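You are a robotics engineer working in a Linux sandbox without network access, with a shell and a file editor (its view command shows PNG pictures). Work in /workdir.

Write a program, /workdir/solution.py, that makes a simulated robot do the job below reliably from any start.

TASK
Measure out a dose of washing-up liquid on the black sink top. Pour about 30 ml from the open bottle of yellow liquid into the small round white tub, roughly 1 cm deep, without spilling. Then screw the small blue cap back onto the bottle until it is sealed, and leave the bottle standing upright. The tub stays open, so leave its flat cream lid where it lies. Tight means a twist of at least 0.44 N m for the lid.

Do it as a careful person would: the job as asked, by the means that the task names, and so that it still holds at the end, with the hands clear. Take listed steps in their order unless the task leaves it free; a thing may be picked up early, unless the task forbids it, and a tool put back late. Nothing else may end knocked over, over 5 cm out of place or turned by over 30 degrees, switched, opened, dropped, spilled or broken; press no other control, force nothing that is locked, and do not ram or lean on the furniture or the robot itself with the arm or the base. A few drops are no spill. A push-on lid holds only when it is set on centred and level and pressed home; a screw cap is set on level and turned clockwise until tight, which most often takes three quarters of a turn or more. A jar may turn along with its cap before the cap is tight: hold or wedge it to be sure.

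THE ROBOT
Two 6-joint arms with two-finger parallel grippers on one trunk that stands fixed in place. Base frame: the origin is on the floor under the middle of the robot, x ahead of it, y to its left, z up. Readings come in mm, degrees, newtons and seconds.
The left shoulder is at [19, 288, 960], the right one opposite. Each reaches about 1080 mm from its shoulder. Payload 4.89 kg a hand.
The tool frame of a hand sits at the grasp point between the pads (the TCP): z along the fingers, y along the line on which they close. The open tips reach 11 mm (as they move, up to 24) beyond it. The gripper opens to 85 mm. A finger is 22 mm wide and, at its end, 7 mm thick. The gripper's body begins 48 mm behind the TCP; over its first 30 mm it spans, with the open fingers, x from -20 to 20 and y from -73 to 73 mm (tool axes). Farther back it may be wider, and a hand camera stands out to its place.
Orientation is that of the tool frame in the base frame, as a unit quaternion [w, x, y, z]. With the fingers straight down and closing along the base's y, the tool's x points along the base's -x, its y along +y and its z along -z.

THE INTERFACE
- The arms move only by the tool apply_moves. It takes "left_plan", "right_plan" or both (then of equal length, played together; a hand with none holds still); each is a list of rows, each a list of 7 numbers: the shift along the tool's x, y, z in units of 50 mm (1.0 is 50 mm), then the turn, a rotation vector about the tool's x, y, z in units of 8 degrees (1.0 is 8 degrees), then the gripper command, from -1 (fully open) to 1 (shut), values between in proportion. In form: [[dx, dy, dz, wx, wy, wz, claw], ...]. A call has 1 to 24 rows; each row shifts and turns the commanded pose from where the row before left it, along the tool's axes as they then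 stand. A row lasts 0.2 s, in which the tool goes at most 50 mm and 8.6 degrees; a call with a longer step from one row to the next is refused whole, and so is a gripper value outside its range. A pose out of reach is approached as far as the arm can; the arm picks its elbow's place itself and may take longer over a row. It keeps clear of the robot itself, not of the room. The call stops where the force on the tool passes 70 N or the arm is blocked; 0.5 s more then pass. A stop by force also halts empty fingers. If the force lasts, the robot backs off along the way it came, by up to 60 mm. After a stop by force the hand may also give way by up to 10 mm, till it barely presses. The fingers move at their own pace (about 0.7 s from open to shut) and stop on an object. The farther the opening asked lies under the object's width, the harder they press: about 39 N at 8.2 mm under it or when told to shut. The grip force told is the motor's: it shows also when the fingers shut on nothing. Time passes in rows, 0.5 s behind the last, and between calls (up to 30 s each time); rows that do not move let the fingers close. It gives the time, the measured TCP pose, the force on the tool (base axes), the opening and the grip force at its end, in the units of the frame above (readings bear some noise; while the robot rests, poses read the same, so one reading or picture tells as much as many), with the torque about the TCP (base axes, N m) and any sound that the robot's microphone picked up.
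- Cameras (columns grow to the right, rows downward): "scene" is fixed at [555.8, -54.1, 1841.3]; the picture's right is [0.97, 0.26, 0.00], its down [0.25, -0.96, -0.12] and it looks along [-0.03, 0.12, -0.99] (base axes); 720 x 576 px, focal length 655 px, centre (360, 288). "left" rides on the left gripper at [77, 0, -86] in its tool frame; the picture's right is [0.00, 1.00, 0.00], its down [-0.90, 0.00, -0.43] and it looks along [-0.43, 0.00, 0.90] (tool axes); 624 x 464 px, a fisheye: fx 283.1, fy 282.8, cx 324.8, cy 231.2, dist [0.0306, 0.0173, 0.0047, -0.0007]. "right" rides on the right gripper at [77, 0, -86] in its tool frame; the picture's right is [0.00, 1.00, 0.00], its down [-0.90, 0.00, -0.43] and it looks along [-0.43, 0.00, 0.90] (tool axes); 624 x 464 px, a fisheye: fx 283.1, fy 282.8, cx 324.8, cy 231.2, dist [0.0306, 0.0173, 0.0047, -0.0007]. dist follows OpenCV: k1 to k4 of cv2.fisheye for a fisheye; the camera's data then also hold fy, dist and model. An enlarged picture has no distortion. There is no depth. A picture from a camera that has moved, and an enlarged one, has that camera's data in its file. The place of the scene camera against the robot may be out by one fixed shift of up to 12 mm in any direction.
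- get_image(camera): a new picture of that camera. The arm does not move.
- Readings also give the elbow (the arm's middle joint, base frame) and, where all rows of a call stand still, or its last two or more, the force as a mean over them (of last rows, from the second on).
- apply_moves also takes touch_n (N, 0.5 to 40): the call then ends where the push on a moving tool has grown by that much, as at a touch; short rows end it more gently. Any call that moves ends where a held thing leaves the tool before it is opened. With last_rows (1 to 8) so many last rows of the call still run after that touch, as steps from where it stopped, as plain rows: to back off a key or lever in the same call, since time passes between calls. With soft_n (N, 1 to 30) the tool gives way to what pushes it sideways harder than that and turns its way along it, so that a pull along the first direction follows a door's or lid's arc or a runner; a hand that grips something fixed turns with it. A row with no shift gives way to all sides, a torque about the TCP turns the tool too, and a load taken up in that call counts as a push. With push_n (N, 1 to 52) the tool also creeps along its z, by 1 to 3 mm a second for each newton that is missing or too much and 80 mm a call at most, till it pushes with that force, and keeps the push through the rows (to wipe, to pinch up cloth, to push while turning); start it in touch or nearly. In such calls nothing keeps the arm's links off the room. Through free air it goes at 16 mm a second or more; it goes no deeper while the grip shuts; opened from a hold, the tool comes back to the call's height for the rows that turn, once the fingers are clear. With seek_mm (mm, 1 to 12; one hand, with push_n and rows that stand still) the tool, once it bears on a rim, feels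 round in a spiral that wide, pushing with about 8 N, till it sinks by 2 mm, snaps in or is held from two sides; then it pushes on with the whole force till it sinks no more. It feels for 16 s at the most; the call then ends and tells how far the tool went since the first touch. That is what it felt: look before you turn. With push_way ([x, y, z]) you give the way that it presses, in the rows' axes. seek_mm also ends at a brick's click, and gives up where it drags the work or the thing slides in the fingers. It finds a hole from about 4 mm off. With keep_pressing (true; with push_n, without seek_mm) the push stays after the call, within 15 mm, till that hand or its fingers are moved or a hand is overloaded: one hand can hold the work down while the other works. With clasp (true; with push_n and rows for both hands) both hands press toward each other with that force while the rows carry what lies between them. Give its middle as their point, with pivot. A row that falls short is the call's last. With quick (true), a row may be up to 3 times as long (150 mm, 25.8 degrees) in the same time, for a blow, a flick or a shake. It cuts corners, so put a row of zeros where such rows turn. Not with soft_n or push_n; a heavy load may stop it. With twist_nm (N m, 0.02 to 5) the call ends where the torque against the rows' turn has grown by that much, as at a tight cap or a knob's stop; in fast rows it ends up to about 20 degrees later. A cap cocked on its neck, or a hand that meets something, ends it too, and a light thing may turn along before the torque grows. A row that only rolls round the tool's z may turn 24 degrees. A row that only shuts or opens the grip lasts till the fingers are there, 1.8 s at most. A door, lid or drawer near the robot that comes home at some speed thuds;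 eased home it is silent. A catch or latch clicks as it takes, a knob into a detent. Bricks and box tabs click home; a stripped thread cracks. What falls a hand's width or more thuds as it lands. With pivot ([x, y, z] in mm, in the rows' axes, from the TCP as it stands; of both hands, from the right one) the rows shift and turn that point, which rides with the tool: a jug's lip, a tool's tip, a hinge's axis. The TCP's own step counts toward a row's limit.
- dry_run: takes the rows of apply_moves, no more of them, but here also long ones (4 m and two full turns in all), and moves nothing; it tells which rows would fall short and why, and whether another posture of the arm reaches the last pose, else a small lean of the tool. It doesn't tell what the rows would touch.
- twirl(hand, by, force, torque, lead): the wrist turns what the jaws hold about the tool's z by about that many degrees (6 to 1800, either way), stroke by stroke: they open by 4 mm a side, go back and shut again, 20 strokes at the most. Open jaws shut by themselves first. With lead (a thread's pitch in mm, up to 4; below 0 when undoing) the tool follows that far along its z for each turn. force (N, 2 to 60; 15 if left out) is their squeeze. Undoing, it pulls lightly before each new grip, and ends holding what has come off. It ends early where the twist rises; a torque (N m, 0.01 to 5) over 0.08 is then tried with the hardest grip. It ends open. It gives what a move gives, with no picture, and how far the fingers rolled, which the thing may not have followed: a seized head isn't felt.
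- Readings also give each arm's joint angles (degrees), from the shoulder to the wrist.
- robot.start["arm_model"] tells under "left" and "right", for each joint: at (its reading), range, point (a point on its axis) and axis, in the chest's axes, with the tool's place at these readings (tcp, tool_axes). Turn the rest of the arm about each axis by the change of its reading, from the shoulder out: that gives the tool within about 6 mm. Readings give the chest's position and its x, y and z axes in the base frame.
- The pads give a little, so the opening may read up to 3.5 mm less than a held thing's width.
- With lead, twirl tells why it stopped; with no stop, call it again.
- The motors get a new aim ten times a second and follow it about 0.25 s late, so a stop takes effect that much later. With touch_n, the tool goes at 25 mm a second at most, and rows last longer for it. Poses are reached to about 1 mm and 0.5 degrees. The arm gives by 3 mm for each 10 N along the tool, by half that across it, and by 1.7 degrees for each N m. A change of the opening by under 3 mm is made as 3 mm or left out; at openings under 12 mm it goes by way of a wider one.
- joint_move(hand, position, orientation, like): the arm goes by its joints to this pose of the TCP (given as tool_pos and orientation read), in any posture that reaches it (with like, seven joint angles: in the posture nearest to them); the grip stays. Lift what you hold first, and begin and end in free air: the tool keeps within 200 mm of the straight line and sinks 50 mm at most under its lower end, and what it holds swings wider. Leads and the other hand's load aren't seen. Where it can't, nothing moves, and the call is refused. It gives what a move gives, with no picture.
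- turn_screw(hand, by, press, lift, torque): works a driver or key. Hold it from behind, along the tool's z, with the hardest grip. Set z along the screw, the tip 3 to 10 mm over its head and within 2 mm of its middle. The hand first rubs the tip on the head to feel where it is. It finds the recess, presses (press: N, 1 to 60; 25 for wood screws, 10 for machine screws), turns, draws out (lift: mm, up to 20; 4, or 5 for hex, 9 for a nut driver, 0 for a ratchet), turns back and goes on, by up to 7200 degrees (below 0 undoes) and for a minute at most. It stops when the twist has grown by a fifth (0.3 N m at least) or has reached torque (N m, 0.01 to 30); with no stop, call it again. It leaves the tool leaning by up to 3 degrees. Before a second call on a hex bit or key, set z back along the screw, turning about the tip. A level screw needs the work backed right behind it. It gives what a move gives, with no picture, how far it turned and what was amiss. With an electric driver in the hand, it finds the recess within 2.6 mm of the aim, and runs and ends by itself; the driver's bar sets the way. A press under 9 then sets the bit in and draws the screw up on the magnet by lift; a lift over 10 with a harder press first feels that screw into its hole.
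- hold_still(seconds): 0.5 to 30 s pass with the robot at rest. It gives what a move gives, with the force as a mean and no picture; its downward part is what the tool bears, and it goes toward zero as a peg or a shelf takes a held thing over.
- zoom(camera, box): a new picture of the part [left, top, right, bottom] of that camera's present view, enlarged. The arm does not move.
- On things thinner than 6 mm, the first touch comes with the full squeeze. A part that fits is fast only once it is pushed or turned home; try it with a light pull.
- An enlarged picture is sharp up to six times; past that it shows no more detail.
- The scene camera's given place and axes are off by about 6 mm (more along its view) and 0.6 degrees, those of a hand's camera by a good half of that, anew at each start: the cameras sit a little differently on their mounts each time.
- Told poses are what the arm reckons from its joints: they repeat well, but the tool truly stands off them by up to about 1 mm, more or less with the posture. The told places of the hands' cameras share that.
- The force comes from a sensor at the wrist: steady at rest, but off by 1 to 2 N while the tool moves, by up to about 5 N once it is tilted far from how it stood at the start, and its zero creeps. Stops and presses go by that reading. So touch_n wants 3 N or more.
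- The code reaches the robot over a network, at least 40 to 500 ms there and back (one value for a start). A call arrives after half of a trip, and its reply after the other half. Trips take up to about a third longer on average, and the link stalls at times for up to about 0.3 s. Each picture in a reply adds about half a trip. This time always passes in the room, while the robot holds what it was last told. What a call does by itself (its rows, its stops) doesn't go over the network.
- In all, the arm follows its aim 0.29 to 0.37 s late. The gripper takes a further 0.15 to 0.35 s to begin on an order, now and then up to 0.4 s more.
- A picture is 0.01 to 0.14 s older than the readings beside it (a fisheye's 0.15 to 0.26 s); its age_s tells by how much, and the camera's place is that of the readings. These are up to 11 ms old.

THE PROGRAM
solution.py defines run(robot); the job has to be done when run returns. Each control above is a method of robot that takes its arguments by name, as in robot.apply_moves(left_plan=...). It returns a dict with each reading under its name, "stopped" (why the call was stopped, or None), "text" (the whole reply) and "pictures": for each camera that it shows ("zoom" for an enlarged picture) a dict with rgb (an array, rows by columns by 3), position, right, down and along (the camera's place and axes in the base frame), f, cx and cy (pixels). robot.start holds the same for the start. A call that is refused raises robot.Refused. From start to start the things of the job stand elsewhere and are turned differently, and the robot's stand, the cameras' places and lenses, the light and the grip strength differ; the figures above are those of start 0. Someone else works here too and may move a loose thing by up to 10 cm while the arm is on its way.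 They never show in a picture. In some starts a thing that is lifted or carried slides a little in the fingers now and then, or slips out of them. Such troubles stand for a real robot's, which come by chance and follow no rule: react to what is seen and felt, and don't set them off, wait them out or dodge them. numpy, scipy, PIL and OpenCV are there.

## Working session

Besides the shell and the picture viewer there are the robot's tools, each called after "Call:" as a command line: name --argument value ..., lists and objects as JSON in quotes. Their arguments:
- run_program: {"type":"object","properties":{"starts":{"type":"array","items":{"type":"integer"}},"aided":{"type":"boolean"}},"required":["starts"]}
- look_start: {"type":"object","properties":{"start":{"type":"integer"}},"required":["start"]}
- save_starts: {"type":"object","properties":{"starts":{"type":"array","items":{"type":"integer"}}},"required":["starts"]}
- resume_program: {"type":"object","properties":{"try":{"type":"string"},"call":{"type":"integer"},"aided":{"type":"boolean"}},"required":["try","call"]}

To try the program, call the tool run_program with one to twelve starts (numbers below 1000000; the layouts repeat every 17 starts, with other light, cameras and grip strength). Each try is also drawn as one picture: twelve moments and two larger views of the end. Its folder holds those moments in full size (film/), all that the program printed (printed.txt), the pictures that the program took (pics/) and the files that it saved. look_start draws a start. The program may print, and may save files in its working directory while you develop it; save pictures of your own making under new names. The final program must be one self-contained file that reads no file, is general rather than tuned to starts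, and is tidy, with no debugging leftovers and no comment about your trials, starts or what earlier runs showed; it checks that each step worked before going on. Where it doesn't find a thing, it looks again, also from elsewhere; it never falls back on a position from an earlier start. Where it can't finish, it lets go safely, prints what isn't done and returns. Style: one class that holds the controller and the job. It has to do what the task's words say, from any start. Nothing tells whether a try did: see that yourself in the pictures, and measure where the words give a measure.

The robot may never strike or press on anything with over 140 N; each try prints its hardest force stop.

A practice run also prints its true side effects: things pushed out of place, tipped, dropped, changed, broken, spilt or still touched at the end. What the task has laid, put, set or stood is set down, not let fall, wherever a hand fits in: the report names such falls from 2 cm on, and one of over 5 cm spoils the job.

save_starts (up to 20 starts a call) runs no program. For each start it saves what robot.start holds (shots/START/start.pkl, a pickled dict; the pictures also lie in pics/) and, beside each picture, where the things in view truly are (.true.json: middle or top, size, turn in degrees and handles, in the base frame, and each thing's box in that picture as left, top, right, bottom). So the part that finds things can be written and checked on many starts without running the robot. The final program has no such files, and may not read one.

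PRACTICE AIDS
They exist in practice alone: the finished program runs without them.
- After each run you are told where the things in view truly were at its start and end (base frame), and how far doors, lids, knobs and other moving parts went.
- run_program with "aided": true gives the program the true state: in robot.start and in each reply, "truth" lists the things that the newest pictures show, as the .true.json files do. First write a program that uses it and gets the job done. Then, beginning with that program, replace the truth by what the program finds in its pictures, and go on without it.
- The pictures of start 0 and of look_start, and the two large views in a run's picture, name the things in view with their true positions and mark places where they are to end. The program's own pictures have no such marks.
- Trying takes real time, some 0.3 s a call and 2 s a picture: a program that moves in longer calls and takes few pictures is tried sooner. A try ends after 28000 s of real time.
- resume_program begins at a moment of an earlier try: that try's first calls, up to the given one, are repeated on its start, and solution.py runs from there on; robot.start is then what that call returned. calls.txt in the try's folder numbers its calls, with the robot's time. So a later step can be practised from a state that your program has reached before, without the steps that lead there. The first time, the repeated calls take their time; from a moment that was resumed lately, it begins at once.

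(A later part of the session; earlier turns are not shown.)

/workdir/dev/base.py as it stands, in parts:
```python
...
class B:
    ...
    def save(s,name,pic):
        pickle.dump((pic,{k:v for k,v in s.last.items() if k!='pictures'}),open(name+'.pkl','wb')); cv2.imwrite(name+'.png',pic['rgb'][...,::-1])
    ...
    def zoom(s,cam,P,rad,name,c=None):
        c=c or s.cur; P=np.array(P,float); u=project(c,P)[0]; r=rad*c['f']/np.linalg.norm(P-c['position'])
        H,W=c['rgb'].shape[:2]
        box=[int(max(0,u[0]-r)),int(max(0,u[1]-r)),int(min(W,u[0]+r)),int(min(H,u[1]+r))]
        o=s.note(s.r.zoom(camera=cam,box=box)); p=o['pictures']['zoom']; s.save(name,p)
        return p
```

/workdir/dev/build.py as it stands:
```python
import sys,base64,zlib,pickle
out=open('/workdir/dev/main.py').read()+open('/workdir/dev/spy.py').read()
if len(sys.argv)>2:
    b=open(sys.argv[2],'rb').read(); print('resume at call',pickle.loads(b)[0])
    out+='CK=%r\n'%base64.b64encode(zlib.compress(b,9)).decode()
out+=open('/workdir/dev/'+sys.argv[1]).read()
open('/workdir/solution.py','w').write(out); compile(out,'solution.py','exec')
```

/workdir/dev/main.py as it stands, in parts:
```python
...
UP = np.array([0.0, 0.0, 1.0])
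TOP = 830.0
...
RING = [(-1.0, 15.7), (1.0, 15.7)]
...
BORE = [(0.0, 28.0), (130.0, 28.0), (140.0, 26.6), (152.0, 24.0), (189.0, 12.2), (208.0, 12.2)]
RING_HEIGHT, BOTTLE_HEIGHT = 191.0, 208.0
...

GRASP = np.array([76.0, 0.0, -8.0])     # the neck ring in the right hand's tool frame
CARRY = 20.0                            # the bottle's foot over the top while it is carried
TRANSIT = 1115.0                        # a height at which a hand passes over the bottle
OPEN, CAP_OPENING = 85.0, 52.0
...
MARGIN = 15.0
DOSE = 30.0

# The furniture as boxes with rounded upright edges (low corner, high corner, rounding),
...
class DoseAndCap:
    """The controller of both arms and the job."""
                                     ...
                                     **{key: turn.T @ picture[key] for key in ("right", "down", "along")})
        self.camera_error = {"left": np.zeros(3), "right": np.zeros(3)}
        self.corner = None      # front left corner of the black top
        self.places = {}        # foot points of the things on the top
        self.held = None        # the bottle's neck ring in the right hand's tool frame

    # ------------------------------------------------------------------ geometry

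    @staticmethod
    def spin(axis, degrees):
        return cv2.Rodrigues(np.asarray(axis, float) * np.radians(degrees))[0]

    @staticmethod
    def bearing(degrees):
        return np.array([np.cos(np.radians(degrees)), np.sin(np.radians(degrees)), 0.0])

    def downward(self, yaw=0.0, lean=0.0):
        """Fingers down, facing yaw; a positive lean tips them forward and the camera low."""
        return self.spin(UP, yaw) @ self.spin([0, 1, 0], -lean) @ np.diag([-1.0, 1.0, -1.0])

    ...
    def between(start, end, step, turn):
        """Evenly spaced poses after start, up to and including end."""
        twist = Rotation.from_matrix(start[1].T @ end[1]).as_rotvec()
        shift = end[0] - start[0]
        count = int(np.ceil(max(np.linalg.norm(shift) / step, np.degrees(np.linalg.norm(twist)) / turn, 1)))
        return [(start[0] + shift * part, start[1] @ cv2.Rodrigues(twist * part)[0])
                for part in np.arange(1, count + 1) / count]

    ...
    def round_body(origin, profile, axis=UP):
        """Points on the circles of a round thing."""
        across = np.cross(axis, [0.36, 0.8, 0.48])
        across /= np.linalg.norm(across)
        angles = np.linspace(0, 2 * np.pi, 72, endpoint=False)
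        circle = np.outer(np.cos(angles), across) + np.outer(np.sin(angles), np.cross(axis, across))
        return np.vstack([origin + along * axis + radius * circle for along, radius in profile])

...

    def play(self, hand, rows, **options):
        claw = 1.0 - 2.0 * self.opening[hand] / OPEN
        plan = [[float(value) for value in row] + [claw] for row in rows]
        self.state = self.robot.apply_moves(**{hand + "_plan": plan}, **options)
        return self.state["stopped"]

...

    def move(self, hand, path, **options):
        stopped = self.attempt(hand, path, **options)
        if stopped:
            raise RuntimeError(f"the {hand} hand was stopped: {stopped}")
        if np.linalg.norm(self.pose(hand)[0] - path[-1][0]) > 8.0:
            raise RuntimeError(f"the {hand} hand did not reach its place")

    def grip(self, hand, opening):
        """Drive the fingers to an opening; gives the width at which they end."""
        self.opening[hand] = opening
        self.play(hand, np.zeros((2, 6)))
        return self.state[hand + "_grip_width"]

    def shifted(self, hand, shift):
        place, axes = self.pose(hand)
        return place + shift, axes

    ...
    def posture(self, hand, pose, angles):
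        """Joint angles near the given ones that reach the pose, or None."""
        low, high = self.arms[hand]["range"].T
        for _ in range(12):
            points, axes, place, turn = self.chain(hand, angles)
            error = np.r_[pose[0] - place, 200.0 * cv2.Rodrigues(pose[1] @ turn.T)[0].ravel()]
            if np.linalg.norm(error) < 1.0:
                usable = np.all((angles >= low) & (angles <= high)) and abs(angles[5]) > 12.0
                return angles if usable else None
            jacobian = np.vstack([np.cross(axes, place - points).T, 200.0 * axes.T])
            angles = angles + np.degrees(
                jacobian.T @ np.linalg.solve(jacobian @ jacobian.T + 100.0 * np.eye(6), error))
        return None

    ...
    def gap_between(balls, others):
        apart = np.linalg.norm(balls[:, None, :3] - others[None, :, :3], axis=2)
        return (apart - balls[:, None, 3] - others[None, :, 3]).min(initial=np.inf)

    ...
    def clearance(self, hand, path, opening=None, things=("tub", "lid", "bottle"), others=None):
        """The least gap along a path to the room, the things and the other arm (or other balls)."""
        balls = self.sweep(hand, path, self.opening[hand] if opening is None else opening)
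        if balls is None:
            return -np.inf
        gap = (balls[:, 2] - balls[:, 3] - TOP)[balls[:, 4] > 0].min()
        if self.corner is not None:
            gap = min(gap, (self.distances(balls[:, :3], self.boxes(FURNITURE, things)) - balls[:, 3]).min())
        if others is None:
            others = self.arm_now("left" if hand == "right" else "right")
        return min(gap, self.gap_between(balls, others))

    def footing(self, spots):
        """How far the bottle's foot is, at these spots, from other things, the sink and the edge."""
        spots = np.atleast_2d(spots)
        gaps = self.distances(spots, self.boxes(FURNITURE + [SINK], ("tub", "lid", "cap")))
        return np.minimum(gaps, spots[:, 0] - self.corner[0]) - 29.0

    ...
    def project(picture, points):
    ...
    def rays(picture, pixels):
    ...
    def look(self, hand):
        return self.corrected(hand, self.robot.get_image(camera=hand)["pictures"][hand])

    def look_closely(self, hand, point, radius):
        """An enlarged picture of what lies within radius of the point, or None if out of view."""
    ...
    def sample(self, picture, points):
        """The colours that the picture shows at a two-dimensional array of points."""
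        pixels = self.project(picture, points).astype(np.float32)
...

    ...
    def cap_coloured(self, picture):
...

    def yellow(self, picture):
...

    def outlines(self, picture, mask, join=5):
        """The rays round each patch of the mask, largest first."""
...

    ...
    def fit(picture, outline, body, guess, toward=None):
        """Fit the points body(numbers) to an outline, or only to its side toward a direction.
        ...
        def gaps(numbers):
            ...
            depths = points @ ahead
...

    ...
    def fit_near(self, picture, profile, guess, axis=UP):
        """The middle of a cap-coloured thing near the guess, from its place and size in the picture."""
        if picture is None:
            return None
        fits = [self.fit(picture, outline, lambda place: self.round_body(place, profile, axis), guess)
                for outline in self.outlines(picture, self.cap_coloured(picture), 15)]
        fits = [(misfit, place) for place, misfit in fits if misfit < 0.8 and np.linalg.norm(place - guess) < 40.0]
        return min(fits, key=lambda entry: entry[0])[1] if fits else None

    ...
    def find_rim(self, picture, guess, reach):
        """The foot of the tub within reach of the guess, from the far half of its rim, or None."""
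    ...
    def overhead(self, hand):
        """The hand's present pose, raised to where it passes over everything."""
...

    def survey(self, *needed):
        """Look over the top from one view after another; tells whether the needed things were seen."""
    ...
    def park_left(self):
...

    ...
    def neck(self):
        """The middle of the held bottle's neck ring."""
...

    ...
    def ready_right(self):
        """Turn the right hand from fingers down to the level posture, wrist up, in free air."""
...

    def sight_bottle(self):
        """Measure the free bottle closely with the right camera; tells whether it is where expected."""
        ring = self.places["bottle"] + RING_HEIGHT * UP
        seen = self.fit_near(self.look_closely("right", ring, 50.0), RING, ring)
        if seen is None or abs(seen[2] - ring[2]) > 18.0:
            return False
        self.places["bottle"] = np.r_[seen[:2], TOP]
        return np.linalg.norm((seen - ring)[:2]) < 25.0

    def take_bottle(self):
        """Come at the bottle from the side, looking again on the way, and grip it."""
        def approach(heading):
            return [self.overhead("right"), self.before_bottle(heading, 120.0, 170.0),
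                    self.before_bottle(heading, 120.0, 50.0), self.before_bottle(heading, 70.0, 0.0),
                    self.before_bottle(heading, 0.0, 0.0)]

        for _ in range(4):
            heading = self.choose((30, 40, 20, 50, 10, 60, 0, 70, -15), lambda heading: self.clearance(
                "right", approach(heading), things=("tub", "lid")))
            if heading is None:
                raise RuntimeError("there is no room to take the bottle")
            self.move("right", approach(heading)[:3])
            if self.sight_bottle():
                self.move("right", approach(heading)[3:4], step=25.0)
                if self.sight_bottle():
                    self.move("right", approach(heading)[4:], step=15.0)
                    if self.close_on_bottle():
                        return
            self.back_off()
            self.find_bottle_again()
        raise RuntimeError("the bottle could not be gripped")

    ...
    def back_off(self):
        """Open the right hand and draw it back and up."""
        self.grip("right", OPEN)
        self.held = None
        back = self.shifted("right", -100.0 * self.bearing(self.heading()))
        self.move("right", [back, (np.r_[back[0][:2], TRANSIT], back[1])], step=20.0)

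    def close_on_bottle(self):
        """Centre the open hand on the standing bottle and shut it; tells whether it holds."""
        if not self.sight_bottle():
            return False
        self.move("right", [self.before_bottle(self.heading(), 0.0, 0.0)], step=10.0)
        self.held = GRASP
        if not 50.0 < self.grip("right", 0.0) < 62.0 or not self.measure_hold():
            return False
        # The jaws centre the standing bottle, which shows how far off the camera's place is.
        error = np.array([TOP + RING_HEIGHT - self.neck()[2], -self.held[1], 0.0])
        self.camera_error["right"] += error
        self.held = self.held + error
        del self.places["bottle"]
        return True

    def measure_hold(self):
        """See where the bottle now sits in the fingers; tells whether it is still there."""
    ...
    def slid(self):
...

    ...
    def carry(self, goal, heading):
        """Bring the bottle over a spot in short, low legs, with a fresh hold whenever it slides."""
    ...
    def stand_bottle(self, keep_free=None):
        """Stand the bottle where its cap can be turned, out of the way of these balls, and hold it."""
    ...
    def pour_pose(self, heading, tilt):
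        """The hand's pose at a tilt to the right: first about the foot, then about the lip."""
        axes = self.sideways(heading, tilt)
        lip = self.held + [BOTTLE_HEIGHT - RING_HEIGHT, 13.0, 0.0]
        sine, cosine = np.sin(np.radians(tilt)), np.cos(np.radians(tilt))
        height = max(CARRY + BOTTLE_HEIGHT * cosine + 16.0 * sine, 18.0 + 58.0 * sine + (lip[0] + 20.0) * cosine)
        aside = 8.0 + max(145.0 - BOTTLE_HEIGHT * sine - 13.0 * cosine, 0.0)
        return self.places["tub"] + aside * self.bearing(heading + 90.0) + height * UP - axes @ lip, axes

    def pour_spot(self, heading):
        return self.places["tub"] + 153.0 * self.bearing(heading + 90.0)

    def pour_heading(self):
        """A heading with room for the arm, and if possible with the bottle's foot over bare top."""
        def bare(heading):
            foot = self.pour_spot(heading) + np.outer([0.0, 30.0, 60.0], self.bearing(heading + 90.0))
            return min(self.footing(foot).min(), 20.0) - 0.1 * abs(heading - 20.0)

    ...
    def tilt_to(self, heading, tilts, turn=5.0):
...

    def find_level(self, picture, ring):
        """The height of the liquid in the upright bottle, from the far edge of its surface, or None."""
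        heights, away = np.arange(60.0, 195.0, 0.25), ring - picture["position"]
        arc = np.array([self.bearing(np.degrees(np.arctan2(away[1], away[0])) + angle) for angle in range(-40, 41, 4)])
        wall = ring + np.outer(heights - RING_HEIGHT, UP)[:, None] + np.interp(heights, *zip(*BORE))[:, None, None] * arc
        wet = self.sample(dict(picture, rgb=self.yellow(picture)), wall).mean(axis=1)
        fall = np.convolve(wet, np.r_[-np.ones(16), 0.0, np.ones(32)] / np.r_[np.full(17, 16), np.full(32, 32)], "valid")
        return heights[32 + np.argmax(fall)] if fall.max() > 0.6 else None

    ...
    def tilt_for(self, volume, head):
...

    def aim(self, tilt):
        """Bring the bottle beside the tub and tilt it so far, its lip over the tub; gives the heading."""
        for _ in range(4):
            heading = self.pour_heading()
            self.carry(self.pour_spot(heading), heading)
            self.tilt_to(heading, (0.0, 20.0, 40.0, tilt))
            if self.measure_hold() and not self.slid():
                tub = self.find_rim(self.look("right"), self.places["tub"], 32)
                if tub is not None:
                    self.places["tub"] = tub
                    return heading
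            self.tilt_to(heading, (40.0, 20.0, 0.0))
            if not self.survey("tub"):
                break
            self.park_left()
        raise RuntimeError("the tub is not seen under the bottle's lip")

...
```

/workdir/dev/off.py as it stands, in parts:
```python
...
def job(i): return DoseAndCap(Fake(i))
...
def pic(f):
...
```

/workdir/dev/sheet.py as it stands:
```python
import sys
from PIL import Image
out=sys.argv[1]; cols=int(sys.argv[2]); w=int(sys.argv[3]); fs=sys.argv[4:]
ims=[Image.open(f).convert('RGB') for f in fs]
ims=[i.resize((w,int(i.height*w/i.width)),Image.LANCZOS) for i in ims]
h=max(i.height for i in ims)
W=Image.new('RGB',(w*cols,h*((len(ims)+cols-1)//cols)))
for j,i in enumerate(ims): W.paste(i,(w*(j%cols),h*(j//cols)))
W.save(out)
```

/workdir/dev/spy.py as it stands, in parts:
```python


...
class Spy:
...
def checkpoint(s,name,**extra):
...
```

Call:
resume_program --try "016_start11" --call 34

```text
start 11: the program ran to its end; ended at 50 s after 0 calls; force stops 0; side effects: detergent tipped; detergent is still touched; picture: runs/017_start11/film.png
truly, at the start (base frame, mm): detergent bottle middle [659.0, 57.0, 934.0], turned -169.0 degrees; food tub middle [573.0, -57.0, 844.0], turned 35.0 degrees; silicone spoon middle [600.0, 398.0, 965.0], turned -90.0 degrees; silicone spoon middle [553.0, 445.0, 966.0], turned 180.0 degrees; white cloth middle [595.0, 599.0, 1264.0], its own corners [[498.0, 604.0, 955.0], [692.0, 595.0, 947.0], [703.0, 615.0, 1160.0], [496.0, 605.0, 1156.0]], 3% lying open; silicone spoon middle [647.0, 445.0, 965.0], turned 0.0 degrees; air fryer timer dial middle [798.0, 297.0, 1066.0], turned to 0.0 degrees (shut 0.0, open 270.0); silicone spoon middle [600.0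, 490.0, 961.0], turned 89.0 degrees; air fryer temperature dial middle [798.0, 387.0, 1066.0], turned to 0.0 degrees (shut 0.0, open 270.0); squashed roll of baking paper middle [880.0, 390.0, 1176.0], turned -90.0 degrees; utensil pot middle [600.0, 445.0, 898.0], turned -90.0 degrees; lid middle [620.0, 170.0, 838.0], turned -90.0 degrees
truly, at the end (base frame, mm): detergent bottle middle [622.0, 33.0, 925.0], turned 141.0 degrees; food tub middle [573.0, -57.0, 844.0], turned 35.0 degrees; lid middle [620.0, 170.0, 838.0], turned -90.0 degrees; lid middle [820.0, -50.0, 835.0], turned -90.0 degrees; silicone spoon middle [553.0, 445.0, 966.0], turned 180.0 degrees; silicone spoon middle [600.0, 398.0, 965.0], turned -90.0 degrees; air fryer timer dial middle [798.0, 297.0, 1066.0], turned to 0.0 degrees (shut 0.0, open 270.0); soap dispenser pump middle [970.0, -50.0, 988.0], slid to -0.0 (shut 0.0, open 13.0); soap dispenser middle [970.0, -60.0, 898.0], turned -90.0 degrees; white cloth middle [595.0, 599.0, 1264.0], its own corners [[498.0, 604.0, 955.0], [692.0, 595.0, 947.0], [703.0, 615.0, 1160.0], [496.0, 605.0, 1156.0]], 3% lying open; silicone spoon middle [600.0, 490.0, 961.0], turned 89.0 degrees; silicone spoon middle [647.0, 445.0, 965.0], turned 0.0 degrees; air fryer basket middle [854.0, 342.0, 922.0], slid to 0.0 (shut 0.0, open 145.0); utensil pot middle [600.0, 445.0, 898.0], turned -90.0 degrees; air fryer temperature dial middle [798.0, 387.0, 1066.0], turned to 0.0 degrees (shut 0.0, open 270.0); sponge middle [978.0, -210.0, 850.0]
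truly, parts that move: air fryer timer dial turns from 0 (shut) to 270 (open) degrees: 0 at the start, 0 to 0 on the way, 0 at the end; air fryer temperature dial turns from 0 (shut) to 270 (open) degrees: 0 at the start, 0 to 0 on the way, 0 at the end; soap dispenser pump slides from 0 (shut) to 13 (open) mm: -0 at the start, -0 to -0 on the way, -0 at the end; air fryer basket slides from 0 (shut) to 145 (open) mm: 0 at the start, 0 to 0 on the way, 0 at the end
t: 50.1
left_tool_pos: [399.8, 300.2, 1230.1]
left_orientation: [-0.002, 0.001, 1.0, -0.001]
left_force: [0.0, 0.0, -0.2]
left_torque: [0.01, 0.01, 0.0]
left_grip_width: 85.1
left_grip_force: 0.0
left_joint angles: [-2.5, -19.3, 0.0, 92.8, 73.3, 89.9, -2.6]
left_elbow: [-79.9, 406.9, 1361.1]
right_tool_pos: [624.5, 19.6, 930.4]
right_orientation: [-0.191, 0.496, -0.507, 0.679]
right_force: [0.8, -0.9, -6.2]
right_torque: [-0.3, -0.17, 0.01]
right_grip_width: 56.0
right_grip_force: 33.1
right_joint angles: [46.0, 48.7, 0.0, 73.4, 30.9, -165.9, 62.5]
right_elbow: [277.0, -185.1, 1240.1]
right hand out of reach, approached as far as the arm can: row 15 (row 15: the arm would meet the robot's body; short by 7.0 mm and 5.0 degrees)
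right joints allow a turn about the tool's z of: [0.0, -90.0]
chest position: [-0.0, 0.1, 960.0]
chest axes: [[1.0, 0.0, -0.0001], [0.0, 1.0, 0.0], [0.0001, 0.0, 1.0]]
```

```bash
cd /workdir/dev; cat > t10.py <<'E'
from off import *
s=job(10)
for f in sorted(glob.glob('../runs/016_start10/pics/*zoom.png'))[-5:]:
    A=pic(f); ax=-(0.9*A['down']+0.43*A['along']); ax/=np.linalg.norm(ax); z=0.9*A['along']-0.43*A['down']
    ray=s.rays(A,[[312,312]])[0]
    out=[]
    for o in s.outlines(A,s.cap_coloured(A),15):
        p,m=s.fit(A,o,lambda p:s.round_body(p,RING,ax),A['position']+ray*85); d=p-A['position']
        out.append((np.array([d@ax+77,d@A['right'],d@z-86]),round(m,2),p))
    print(f[-12:],A['position'],A['f'],out[:2])
E
python t10.py; python sheet.py ../pics/a.png 4 400 $(ls ../runs/016_start10/film/* | tail -4)
```

```text
107_zoom.png [ 478.4  -34.  1041.8] 436.9 [(array([77. , -0.4, -8.7]), np.float64(0.15), array([ 554.7,  -20.3, 1041.8]))]
110_zoom.png [ 471.9  -34.6 1042. ] 428.9 [(array([77.1, -0.5, -8.8]), np.float64(0.16), array([ 548.1,  -20.8, 1042.1]))]
112_zoom.png [ 493.4 -157.6  950. ] 428.8 [(array([ 52.3, -11.2, -26. ]), np.float64(1.47), array([ 548.2, -120.8,  951.6])), (array([-28.8, -38.2, 285. ]), np.float64(2.2), array([841. ,  16.1, 947.7]))]
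120_zoom.png [ 472.7  -33.5 1046.2] 428.8 [(array([ 52.6,   2.2, -25. ]), np.float64(0.57), array([ 533.4,  -24.9, 1022. ])), (array([33.5,  2.7, 70. ]), np.float64(0.75), array([ 627.3,   -8.9, 1003.3]))]
122_zoom.png [ 472.6  -33.3 1046.3] 262.1 [(array([ 53.3, -10.1,   3.6]), np.float64(0.23), array([ 559.3,   -7.7, 1022.8]))]
```

View /workdir/runs/016_start10/film.png

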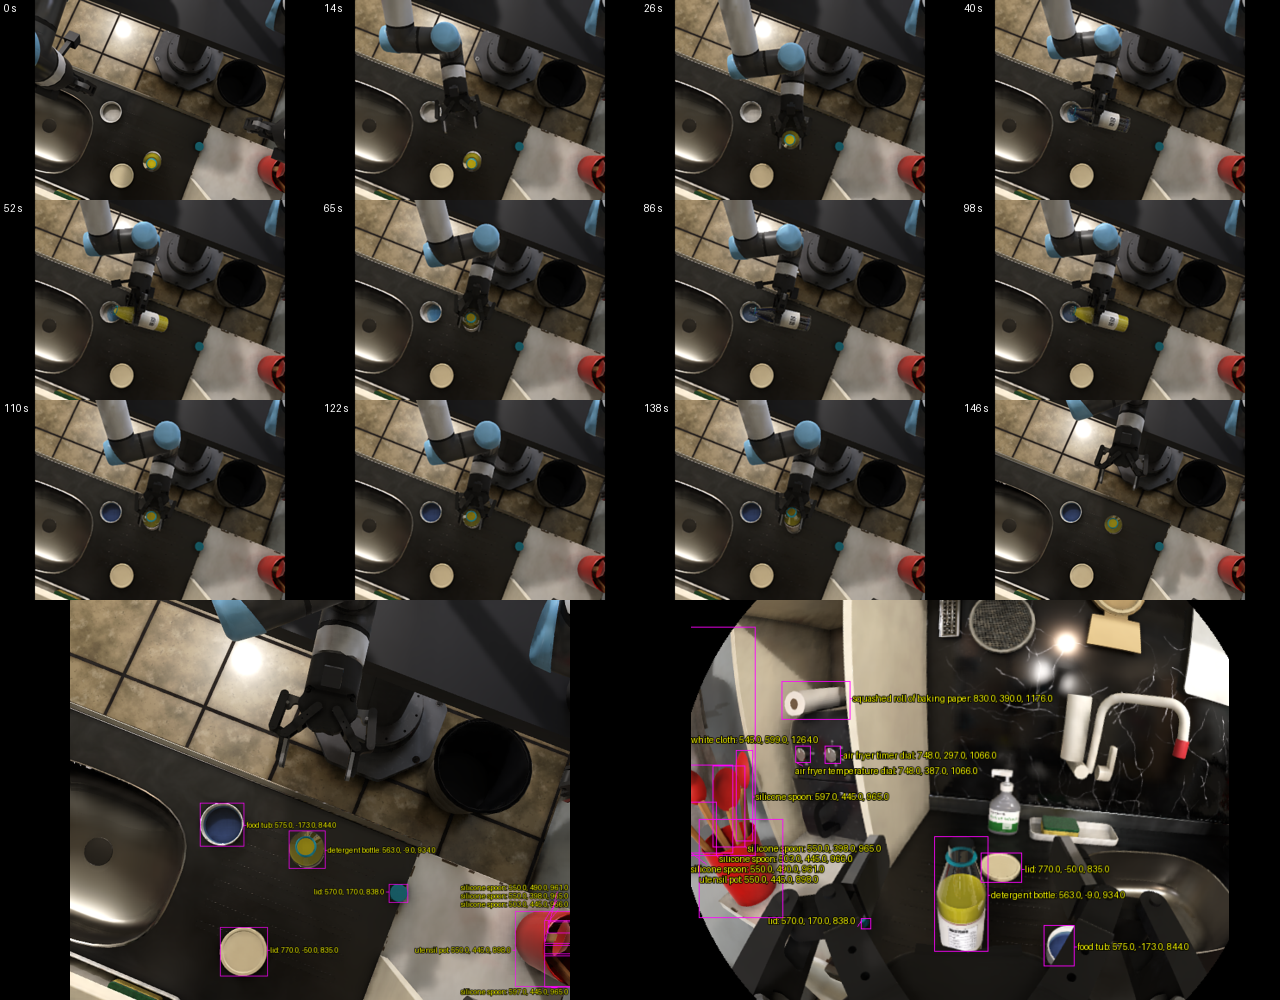

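```bash
cd /workdir/dev; cat > t11.py <<'E'
from off import *
s=job(3); s.places['tub']=np.array([570,-100,830.])
m=s.mounts['right']
p=pic('../runs/015_start33/pics/097_right'); yy,xx=np.nonzero(p['rgb'].max(axis=2)>3); print('circle',np.hypot(xx-p['cx'],yy-p['cy']).max(),p['cx'],p['cy'],p['f'])
print([ (round(job(i).mounts['right']['cx']),round(job(i).mounts['right']['cy']),round(job(i).mounts['right']['f'])) for i in range(17)])
for gx in (76,86,96,106):
  s.held=np.array([gx,0,-8.])
  for tilt in (50,60,70,78,85):
    P,R=s.pour_pose(0,tilt); P=P-6*s.bearing(90)
    cam=P+R@m['position']; away=s.places['tub']-cam; a0=np.degrees(np.arctan2(away[1],away[0]))
    vis=[]
    for a in range(-90,91,10):
        pts=np.array([s.places['tub']+r*s.bearing(a0+a)+z*UP for r,z in ((34,8),(41,27))])
        px=s.project(m,(pts-P)@R)
        if np.all((px>0)&(px<[624,464])) and np.all(np.linalg.norm(px-[m['cx'],m['cy']],axis=1)<340): vis.append(a)
    print(gx,tilt,'a0 %.0f H %.0f'%(a0,cam[2]-830),vis[:1],vis[-1:],'ring px',s.project(m,s.held),end=' | ')
  print()
E
python t11.py
```

```text
circle 394.5099238295534 324.8 231.2 283.1
[(325, 231, 283), (325, 231, 283), (325, 231, 283), (325, 231, 283), (325, 231, 283), (325, 231, 283), (325, 231, 283), (325, 231, 283), (325, 231, 283), (325, 231, 283), (325, 231, 283), (325, 231, 283), (325, 231, 283), (325, 231, 283), (325, 231, 283), (325, 231, 283), (325, 231, 283)]
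76 50 a0 -16 H 165 [-60] [90] ring px [323.1 106.2] | 76 60 a0 -16 H 140 [-50] [90] ring px [323.1 106.2] | 76 70 a0 -16 H 117 [-60] [90] ring px [323.1 106.2] | 76 78 a0 -15 H 107 [-60] [90] ring px [323.1 106.2] | 76 85 a0 -14 H 97 [-40] [90] ring px [323.1 106.2] | 
86 50 a0 -21 H 158 [-50] [90] ring px [323.1  69.4] | 86 60 a0 -22 H 135 [-40] [90] ring px [323.1  69.4] | 86 70 a0 -22 H 117 [-40] [90] ring px [323.1  69.4] | 86 78 a0 -21 H 107 [-40] [90] ring px [323.1  69.4] | 86 85 a0 -21 H 97 [-20] [90] ring px [323.1  69.4] | 
96 50 a0 -26 H 152 [-40] [90] ring px [323.   32.9] | 96 60 a0 -27 H 130 [-30] [90] ring px [323.   32.9] | 96 70 a0 -27 H 117 [-30] [90] ring px [323.   32.9] | 96 78 a0 -27 H 107 [-20] [90] ring px [323.   32.9] | 96 85 a0 -27 H 97 [0] [90] ring px [323.   32.9] | 
106 50 a0 -30 H 146 [-30] [90] ring px [323.   -2.6] | 106 60 a0 -32 H 127 [-20] [90] ring px [323.   -2.6] | 106 70 a0 -32 H 117 [-20] [90] ring px [323.   -2.6] | 106 78 a0 -33 H 107 [0] [90] ring px [323.   -2.6] | 106 85 a0 -32 H 97 [20] [90] ring px [323.   -2.6] | 
```

```bash
cd /workdir; cat > solution.py <<'E'
def run(robot):
    for rows in ([[0,0,0,0,0,-3,1],[1,0,0,0,0,-4,1]], [[0,0,0,0,0,-3,1],[0,0,0,0,0,6,1]], [[0,0,20,0,0,0,1]]):
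        r=robot.dry_run(right_plan=rows); print({k:v for k,v in r.items() if k!='pictures'})
E
```

```text
(no output)
```

Call:
resume_program --try "016_start11" --call 34

```text
start 11: the program ran to its end; ended at 50 s after 3 calls; force stops 0; side effects: detergent tipped; detergent is still touched; picture: runs/018_start11/film.png
truly, at the start (base frame, mm): detergent bottle middle [659.0, 57.0, 934.0], turned -169.0 degrees; food tub middle [573.0, -57.0, 844.0], turned 35.0 degrees; silicone spoon middle [600.0, 398.0, 965.0], turned -90.0 degrees; silicone spoon middle [553.0, 445.0, 966.0], turned 180.0 degrees; white cloth middle [595.0, 599.0, 1264.0], its own corners [[498.0, 604.0, 955.0], [692.0, 595.0, 947.0], [703.0, 615.0, 1160.0], [496.0, 605.0, 1156.0]], 3% lying open; silicone spoon middle [647.0, 445.0, 965.0], turned 0.0 degrees; air fryer timer dial middle [798.0, 297.0, 1066.0], turned to 0.0 degrees (shut 0.0, open 270.0); silicone spoon middle [600.0, 490.0, 961.0], turned 89.0 degrees; air fryer temperature dial middle [798.0, 387.0, 1066.0], turned to 0.0 degrees (shut 0.0, open 270.0); squashed roll of baking paper middle [880.0, 390.0, 1176.0], turned -90.0 degrees; utensil pot middle [600.0, 445.0, 898.0], turned -90.0 degrees; lid middle [620.0, 170.0, 838.0], turned -90.0 degrees
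truly, at the end (base frame, mm): detergent bottle middle [624.0, 35.0, 922.0], turned 142.0 degrees; food tub middle [573.0, -57.0, 844.0], turned 35.0 degrees; lid middle [620.0, 170.0, 838.0], turned -90.0 degrees; lid middle [820.0, -50.0, 835.0], turned -90.0 degrees; silicone spoon middle [553.0, 445.0, 966.0], turned 180.0 degrees; silicone spoon middle [600.0, 398.0, 965.0], turned -90.0 degrees; air fryer timer dial middle [798.0, 297.0, 1066.0], turned to 0.0 degrees (shut 0.0, open 270.0); soap dispenser pump middle [970.0, -50.0, 988.0], slid to -0.0 (shut 0.0, open 13.0); soap dispenser middle [970.0, -60.0, 898.0], turned -90.0 degrees; white cloth middle [595.0, 599.0, 1264.0], its own corners [[498.0, 604.0, 955.0], [692.0, 595.0, 947.0], [703.0, 615.0, 1160.0], [496.0, 605.0, 1156.0]], 3% lying open; silicone spoon middle [600.0, 490.0, 961.0], turned 89.0 degrees; silicone spoon middle [647.0, 445.0, 965.0], turned 0.0 degrees; air fryer basket middle [854.0, 342.0, 922.0], slid to 0.0 (shut 0.0, open 145.0); utensil pot middle [600.0, 445.0, 898.0], turned -90.0 degrees; sponge middle [978.0, -210.0, 850.0]; kitchen tap lever middle [950.0, -269.0, 1029.0], turned to 0.0 degrees (shut 0.0, open 90.0)
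truly, parts that move: air fryer timer dial turns from 0 (shut) to 270 (open) degrees: 0 at the start, 0 to 0 on the way, 0 at the end; air fryer temperature dial turns from 0 (shut) to 270 (open) degrees: 0 at the start, 0 to 0 on the way, 0 at the end; soap dispenser pump slides from 0 (shut) to 13 (open) mm: -0 at the start, -0 to -0 on the way, -0 at the end; air fryer basket slides from 0 (shut) to 145 (open) mm: 0 at the start, 0 to 0 on the way, 0 at the end; kitchen tap lever turns from 0 (shut) to 90 (open) degrees: 0 at the start, 0 to 0 on the way, 0 at the end
{'stopped': None, 'text': 'every row is in reach', 'every row is in reach': ''}
{'stopped': None, 'text': "right hand would fall short: row 2 (row 2: the arm would meet the robot's body; short by 0.0 mm and 24.0 degrees; no clear posture reaches the last pose from here; it does with the tool turned by [-7.0, -13.0, 1.0] degrees about the base axes)", 'right hand would fall short': "row 2 (row 2: the arm would meet the robot's body; short by 0.0 mm and 24.0 degrees; no clear posture reaches the last pose from here; it does with the tool turned by [-7.0, -13.0, 1.0] degrees about the base axes)"}
{'stopped': None, 'text': 'right hand would fall short: row 1 (row 1: joint 3 at its end (1 is at the shoulder); short by 536.0 mm and 0.0 degrees; no clear posture reaches the last pose from here)', 'right hand would fall short': 'row 1 (row 1: joint 3 at its end (1 is at the shoulder); short by 536.0 mm and 0.0 degrees; no clear posture reaches the last pose from here)'}
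```

```bash
cd /workdir/dev; python - <<'E'
s=open('main.py').read()
def rep(a,b,n=1):
    global s
    assert s.count(a)>=1,a
    s=s.replace(a,b)
i=s.index('    def play(self'); j=s.index('    def move(self')
s=s[:i]+'''    def plan(self, hand, poses):
        """The rows that lead from the present pose through these."""
        rows, (place, axes) = [], self.pose(hand)
        for next_place, next_axes in poses:
            twist = Rotation.from_matrix(axes.T @ next_axes).as_rotvec(degrees=True)
            rows.append(np.r_[axes.T @ (next_place - place) / 50.0, twist / 8.0, 1.0 - 2.0 * self.opening[hand] / OPEN])
            place, axes = next_place, next_axes
        return {hand + "_plan": np.array(rows).tolist()}

    def reaches(self, hand, path):
        return "fall short" not in self.robot.dry_run(**self.plan(hand, path[:24]))["text"]

    def attempt(self, hand, path, step=35.0, turn=7.0, **options):
        """Move through the poses and come to rest; gives the reason for a stop, if any."""
        poses = [self.pose(hand)]
        for pose in path:
            poses += self.between(poses[-1], pose, step, turn)
        poses = poses[1:] + poses[-1:]
        for first in range(0, len(poses), 24):
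            self.state = self.robot.apply_moves(**self.plan(hand, poses[first:first + 24]), **options)
            if self.state["stopped"]:
                break
        return self.state["stopped"]

    def wait(self, seconds):
        self.state = self.robot.hold_still(seconds=seconds)

'''+s[j:]
rep('''        self.play(hand, np.zeros((2, 6)))
''','''        self.attempt(hand, [self.pose(hand)])
''')
rep('abs(angles[5]) > 12.0','12.0 < abs(angles[5]) < 150.0')
rep('''        return min(gap, self.gap_between(balls, others))
''','''        gap = min(gap, self.gap_between(balls, others))
        return gap if gap < 0.0 or self.reaches(hand, path) else -np.inf
''')
rep('GRASP = np.array([76.0, 0.0, -8.0])','GRASP = np.array([86.0, 0.0, -6.0])')
rep('if misfit < 0.8 and','if misfit < 2.0 and')
i=s.index('    def sight_bottle(self'); j=s.index('    def take_bottle(self')
s=s[:i]+'''    def sight_bottle(self, aside):
        """Measure the free bottle with the right camera; tells whether it is no farther aside than so."""
        ring = self.places["bottle"] + RING_HEIGHT * UP
        seen = self.fit_near(self.look_closely("right", ring, 50.0), RING, ring)
        if seen is None or abs(seen[2] - ring[2]) > 18.0:
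            return False
        self.places["bottle"] = np.r_[seen[:2], TOP]
        return abs((seen - ring) @ self.bearing(self.heading() + 90.0)) < aside

'''+s[j:]
rep('''            if self.sight_bottle():
                self.move("right", approach(heading)[3:4], step=25.0)
                if self.sight_bottle():
                    self.move("right", approach(heading)[4:], step=15.0)
''','''            if self.sight_bottle(30.0):
                self.move("right", approach(heading)[3:4], step=25.0)
                if self.sight_bottle(30.0):
                    self.move("right", approach(heading)[3:], step=15.0)
''')
rep('if not self.sight_bottle():','if not self.sight_bottle(15.0):')
rep('''        back = self.shifted("right", -100.0 * self.bearing(self.heading()))
        self.move("right", [back, (np.r_[back[0][:2], TRANSIT], back[1])], step=20.0)
''','''        self.attempt("right", [self.shifted("right", -70.0 * self.bearing(self.heading()))], step=20.0)
        self.attempt("right", [self.overhead("right")], step=20.0)
''')
rep('aside = 8.0 + max(145.0','aside = 2.0 + max(150.0')
rep('153.0 * self.bearing','152.0 * self.bearing')
rep('''return min(self.footing(foot).min(), 20.0) - 0.1 * abs(heading - 20.0)''','''gaps = np.minimum(self.footing(foot), 15.0)
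            return gaps[0] + 0.2 * gaps[1:].sum() - 0.15 * abs(heading - 20.0)''')
i=s.index('    def find_level(self'); j=s.index('    @staticmethod\n    def head')
s=s[:i]+'''    def far_wall(self, picture, foot, heights, radii, angles):
        """Points on a round wall, by height and by angle from the side that is farthest from the camera."""
        away = foot - picture["position"]
        arc = np.array([self.bearing(np.degrees(np.arctan2(away[1], away[0])) + angle) for angle in angles])
        return foot + np.outer(heights, UP)[:, None] + radii[:, None, None] * arc

    def find_level(self, picture, foot):
        """The height of the liquid in the upright bottle, or None."""
        heights = np.arange(60.0, 195.0, 0.25)
        wall = self.far_wall(picture, foot, heights, np.interp(heights, *zip(*BORE)), range(-40, 41, 4))
        wet = self.sample(dict(picture, rgb=self.yellow(picture)), wall).mean(axis=1)
        fall = np.convolve(wet, np.r_[np.full(16, -1 / 16), 0.0, np.full(32, 1 / 32)], "valid")
        return heights[32 + np.argmax(fall)] if fall.max() > 0.6 else None

    def find_depth(self, picture, foot):
        """How far up the tub's wall the liquid stands, reckoned from the edge of the rim."""
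        heights = np.arange(0.0, 36.0, 0.2)
        colours = self.sample(picture, self.far_wall(picture, foot, heights, 33.0 + 0.15 * heights, range(0, 51, 5)))
        light = np.log(colours.mean(axis=2) + 10.0)
        rims = heights[118 + np.argmax(light[115:-6] - light[121:], axis=0)]
        hue = (colours[..., 2] - colours[..., 0]) / (colours[..., 2] + colours[..., 0] + 10.0)
        wet = np.abs(hue - np.median(hue[(heights > 19.0) & (heights < 24.0)], axis=0)) > 0.1
        return np.median(0.2 * wet[heights < 19.0].sum(axis=0) + 28.7 - rims)

    def measure_volume(self):
        """How much the upright bottle holds."""
        for _ in range(4):
            picture = self.look_closely("right", self.neck() - 50.0 * UP, 45.0)
            level = self.find_level(picture, self.neck() - RING_HEIGHT * UP)
            if level is not None:
                return np.pi * np.mean(np.interp(np.linspace(0.0, level, 400), *zip(*BORE)) ** 2) * level / 1000.0
            self.wait(2.0)
        raise RuntimeError("the liquid in the bottle is not seen")

'''+s[j:]
i=s.index('    def aim(self')
s=s[:i]+'''    def watch(self):
        """Check the hold and the tub's place; gives the depth in the tub, or None if either is amiss."""
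        if not self.measure_hold() or self.slid():
            return None
        picture = self.look("right")
        tub = self.find_rim(picture, self.places["tub"], 32)
        if tub is None:
            return None
        self.places["tub"] = tub
        return self.find_depth(picture, tub)

    def aim(self, tilt):
        """Bring the lip over the tub at a tilt at which nothing runs; gives the depth in the tub."""
        for _ in range(4):
            heading = self.pour_heading()
            self.carry(self.pour_spot(heading), heading)
            self.tilt_to(heading, (0.0, 20.0, 40.0, tilt))
            depth = self.watch()
            if depth is not None:
                return heading, depth
            self.right_bottle(heading)
            if self.measure_hold() and not self.slid():
                if not self.survey("tub"):
                    break
                self.park_left()
        raise RuntimeError("the tub is not seen under the bottle's lip")

    def right_bottle(self, heading):
        self.tilt_to(heading, (40.0, 20.0, 0.0))

    def dose(self):
        """Tilt the bottle on at a creep, watching the liquid rise in the tub, until the dose is in."""
        volume, asked, depth = self.measure_volume(), 0.0, None
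        dry = self.tilt_for(volume, -6.0)
        for _ in range(8):
            if depth is None:
                heading, depth = self.aim(dry)
            if depth >= DEPTH_ENOUGH or asked > MOST:
                break
            goal = max(DEPTH_STOP, depth + 0.5)
            while depth is not None and depth < goal and asked <= MOST:
                since = self.state["t"]
                self.tilt_to(heading, [self.tilt_for(volume - asked, 5.0)], turn=2.0)
                depth = self.watch()
                asked += FLOW * min(self.state["t"] - since, 2.5)
            self.tilt_to(heading, [dry])
            self.wait(3.0)
            depth = self.watch()
            if depth is None:
                self.right_bottle(heading)
        if depth is None or depth < DEPTH_ENOUGH:
            raise RuntimeError("the dose is not seen in the tub")
        self.right_bottle(heading)
'''
rep('DOSE = 30.0\n','''FLOW, MOST = 1.4, 70.0                  # ml a second that the tilt lets go, and the most in all
DEPTH_STOP, DEPTH_ENOUGH = 7.5, 9.0     # on the tub's wall: while it still runs, and once settled
''')
open('main.py','w').write(s)
E
cat > t9.py <<'E'
from off import *
D={'014_start3':((569,-87),{91:19.4}),'015_start33':((449,-66),{46:.6,63:7.2,80:13.6,97:22.5}),'016_start2':((517,-193),{35:0,53:7,141:25.2,171:44.2}),
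'016_start4':((561,-165),{41:0,58:9.7,75:17.7,130:34.9}),'016_start10':((575,-173),{29:0,68:6.1,85:21.7})}
s=job(3)
for d,(tub,ps) in D.items():
  for n,v in ps.items():
    p=pic(f'../runs/{d}/pics/{n:03d}_right')
    if '33' in d: p['position']=p['position']+[0,-6,-9]
    foot=s.find_rim(p,np.r_[tub,830.],32)
    print(d,n,'V',v,'z %.1f'%s.find_depth(p,foot))
E
python t9.py
cat > hook5.py <<'E'
def run(robot):
    robot=Spy(robot); s=DoseAndCap(robot); T=robot.T; t0=time.time()
    s.move('right',[(np.array([400,-250,1200.]),s.downward())])
    s.survey('bottle','tub')
    s.park_left(); s.ready_right(); s.take_bottle()
    V0=s.measure_volume(); print('V %.1f'%V0,'cam',s.camera_error['right'],s.held)
    checkpoint(s,'taken',V=V0)
    w=s.watch; log=[]
    def watch():
        d=w(); R=s.pose('right')[1]; log.append('%.0fs %.1f:%s'%(s.state['t'],np.degrees(np.arccos(R[2,0])),'-' if d is None else '%.1f'%d)); return d
    s.watch=watch
    try: s.dose()
    finally: print('hd %.0f'%s.heading(),s.held,' | '.join(log))
    checkpoint(s,'dosed',V=V0)
    s.stand_bottle(); checkpoint(s,'stood',V=V0)
    try: print('poured %.1f'%(V0-s.measure_volume()),s.held)
    except RuntimeError as e: print(e)
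    print('calls',robot.n,'real %.0f'%(time.time()-t0))
E
python build.py hook5.py
```

```text
014_start3 91 V 19.4 z 0.3
015_start33 46 V 0.6 z 0.1
015_start33 63 V 7.2 z 0.5
015_start33 80 V 13.6 z 1.5
015_start33 97 V 22.5 z 7.9
016_start2 35 V 0 z -0.5
016_start2 53 V 7 z 0.9
016_start2 141 V 25.2 z 9.1
016_start2 171 V 44.2 z 15.3
016_start4 41 V 0 z 0.1
016_start4 58 V 9.7 z 0.3
016_start4 75 V 17.7 z 6.9
016_start4 130 V 34.9 z 13.9
016_start10 29 V 0 z 0.1
016_start10 68 V 6.1 z 0.9
016_start10 85 V 21.7 z 8.3
```

Call:
run_program --starts '[14]' --aided true

```text
start 14: the program ran to its end; ended at 102 s after 165 calls; force stops 0; side effects: detergent is still touched; picture: runs/019_start14/film.png
truly, at the start (base frame, mm): detergent bottle middle [583.0, 44.0, 934.0], turned -155.0 degrees; food tub middle [531.0, -127.0, 844.0], turned 83.0 degrees; silicone spoon middle [550.0, 398.0, 965.0], turned -90.0 degrees; air fryer timer dial middle [748.0, 297.0, 1066.0], turned to 0.0 degrees (shut 0.0, open 270.0); silicone spoon middle [503.0, 445.0, 966.0], turned 180.0 degrees; air fryer temperature dial middle [748.0, 387.0, 1066.0], turned to 0.0 degrees (shut 0.0, open 270.0); silicone spoon middle [597.0, 445.0, 965.0], turned 0.0 degrees; silicone spoon middle [550.0, 490.0, 961.0], turned 89.0 degrees; squashed roll of baking paper middle [830.0, 390.0, 1176.0], turned -90.0 degrees; lid middle [570.0, 170.0, 838.0], turned -90.0 degrees; utensil pot middle [550.0, 445.0, 898.0], turned -90.0 degrees; white cloth middle [545.0, 599.0, 1264.0], its own corners [[448.0, 604.0, 955.0], [642.0, 595.0, 947.0], [653.0, 615.0, 1160.0], [446.0, 605.0, 1156.0]], 3% lying open; air fryer basket middle [804.0, 342.0, 922.0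], slid to 0.0 (shut 0.0, open 145.0)
truly, at the end (base frame, mm): detergent bottle middle [670.0, 25.0, 934.0], turned -156.0 degrees; food tub middle [531.0, -127.0, 844.0], turned 83.0 degrees; lid middle [770.0, -50.0, 835.0], turned -90.0 degrees; lid middle [570.0, 170.0, 838.0], turned -90.0 degrees; soap dispenser middle [920.0, 90.0, 898.0], turned -90.0 degrees; soap dispenser pump middle [920.0, 100.0, 988.0], slid to -0.0 (shut 0.0, open 13.0); sponge middle [928.0, -60.0, 850.0]; plastic tray middle [928.0, -100.0, 841.0], turned -90.0 degrees; air fryer timer dial middle [748.0, 297.0, 1066.0], turned to 0.0 degrees (shut 0.0, open 270.0); silicone spoon middle [503.0, 445.0, 966.0], turned 180.0 degrees; silicone spoon middle [550.0, 398.0, 965.0], turned -90.0 degrees; white cloth middle [545.0, 599.0, 1264.0], its own corners [[448.0, 604.0, 955.0], [642.0, 595.0, 947.0], [653.0, 615.0, 1160.0], [446.0, 605.0, 1156.0]], 3% lying open; air fryer basket middle [804.0, 342.0, 922.0], slid to 0.0 (shut 0.0, open 145.0); silicone spoon middle [597.0, 445.0, 965.0], turned 0.0 degrees; silicone spoon middle [550.0, 490.0, 961.0], turned 89.0 degrees; air fryer temperature dial middle [748.0, 387.0, 1066.0], turned to 0.0 degrees (shut 0.0, open 270.0)
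truly, parts that move: air fryer timer dial turns from 0 (shut) to 270 (open) degrees: 0 at the start, 0 to 0 on the way, 0 at the end; air fryer temperature dial turns from 0 (shut) to 270 (open) degrees: 0 at the start, 0 to 0 on the way, 0 at the end; air fryer basket slides from 0 (shut) to 145 (open) mm: 0 at the start, 0 to 0 on the way, 0 at the end; kitchen tap lever turns from 0 (shut) to 90 (open) degrees: 0 at the start, 0 to 0 on the way, 0 at the end; soap dispenser pump slides from 0 (shut) to 13 (open) mm: -0 at the start, -0 to -0 on the way, -0 at the end
V 303.0 cam [-1.3 -1.   0. ] [85.6  0.  -5.5]
hd 0 [85.1 -0.3 -4.1] 30s 75.6:0.3 | 32s 81.8:0.7 | 33s 81.7:0.7 | 34s 81.7:0.7 | 36s 81.7:2.1 | 37s 81.9:2.3 | 38s 81.9:2.1 | 39s 82.4:2.3 | 40s 82.3:2.3 | 42s 82.3:2.1 | 43s 82.3:2.3 | 44s 82.9:2.1 | 46s 82.4:2.1 | 47s 82.8:2.1 | 48s 82.9:2.1 | 49s 82.9:2.1 | 51s 82.9:2.1 | 52s 83.5:1.9 | 53s 83.0:2.1 | 54s 83.5:2.1 | 56s 83.4:2.1 | 57s 83.2:2.1 | 58s 83.8:2.1 | 59s 83.2:2.1 | 60s 83.8:2.3 | 62s 84.1:2.1 | 63s 84.1:2.1 | 64s 83.9:2.3 | 66s 84.1:2.3 | 67s 84.1:2.1 | 68s 84.3:2.3 | 69s 84.3:2.1 | 70s 84.4:1.9 | 72s 84.4:2.1 | 73s 84.7:2.1 | 74s 84.7:2.3 | 76s 84.7:2.1 | 77s 84.9:2.3 | 78s 85.2:2.3 | 79s 84.7:2.1 | 80s 85.3:2.1 | 86s 75.6:19.5
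poured 77.6 [86.3  0.  -5.5]
calls 165 real 711
```

```bash
cd /workdir/runs; python - <<'E'
import glob
from PIL import Image
fs=sorted(glob.glob('019_start14/pics/*right.png'))[1:]; print(len(fs)); fs=fs[2:40:3]+fs[-2:]
W=Image.new('RGB',(320*5,400*3))
for j,f in enumerate(fs[:15]): W.paste(Image.open(f).crop((424,0,624,250)).resize((320,400),Image.LANCZOS),(320*(j%5),400*(j//5)))
W.save('/workdir/pics/a.png'); print([f[-13:-10] for f in fs])
E
```

```text
42
['036', '046', '056', '065', '075', '085', '094', '104', '114', '124', '133', '143', '153', '159', '164']
```

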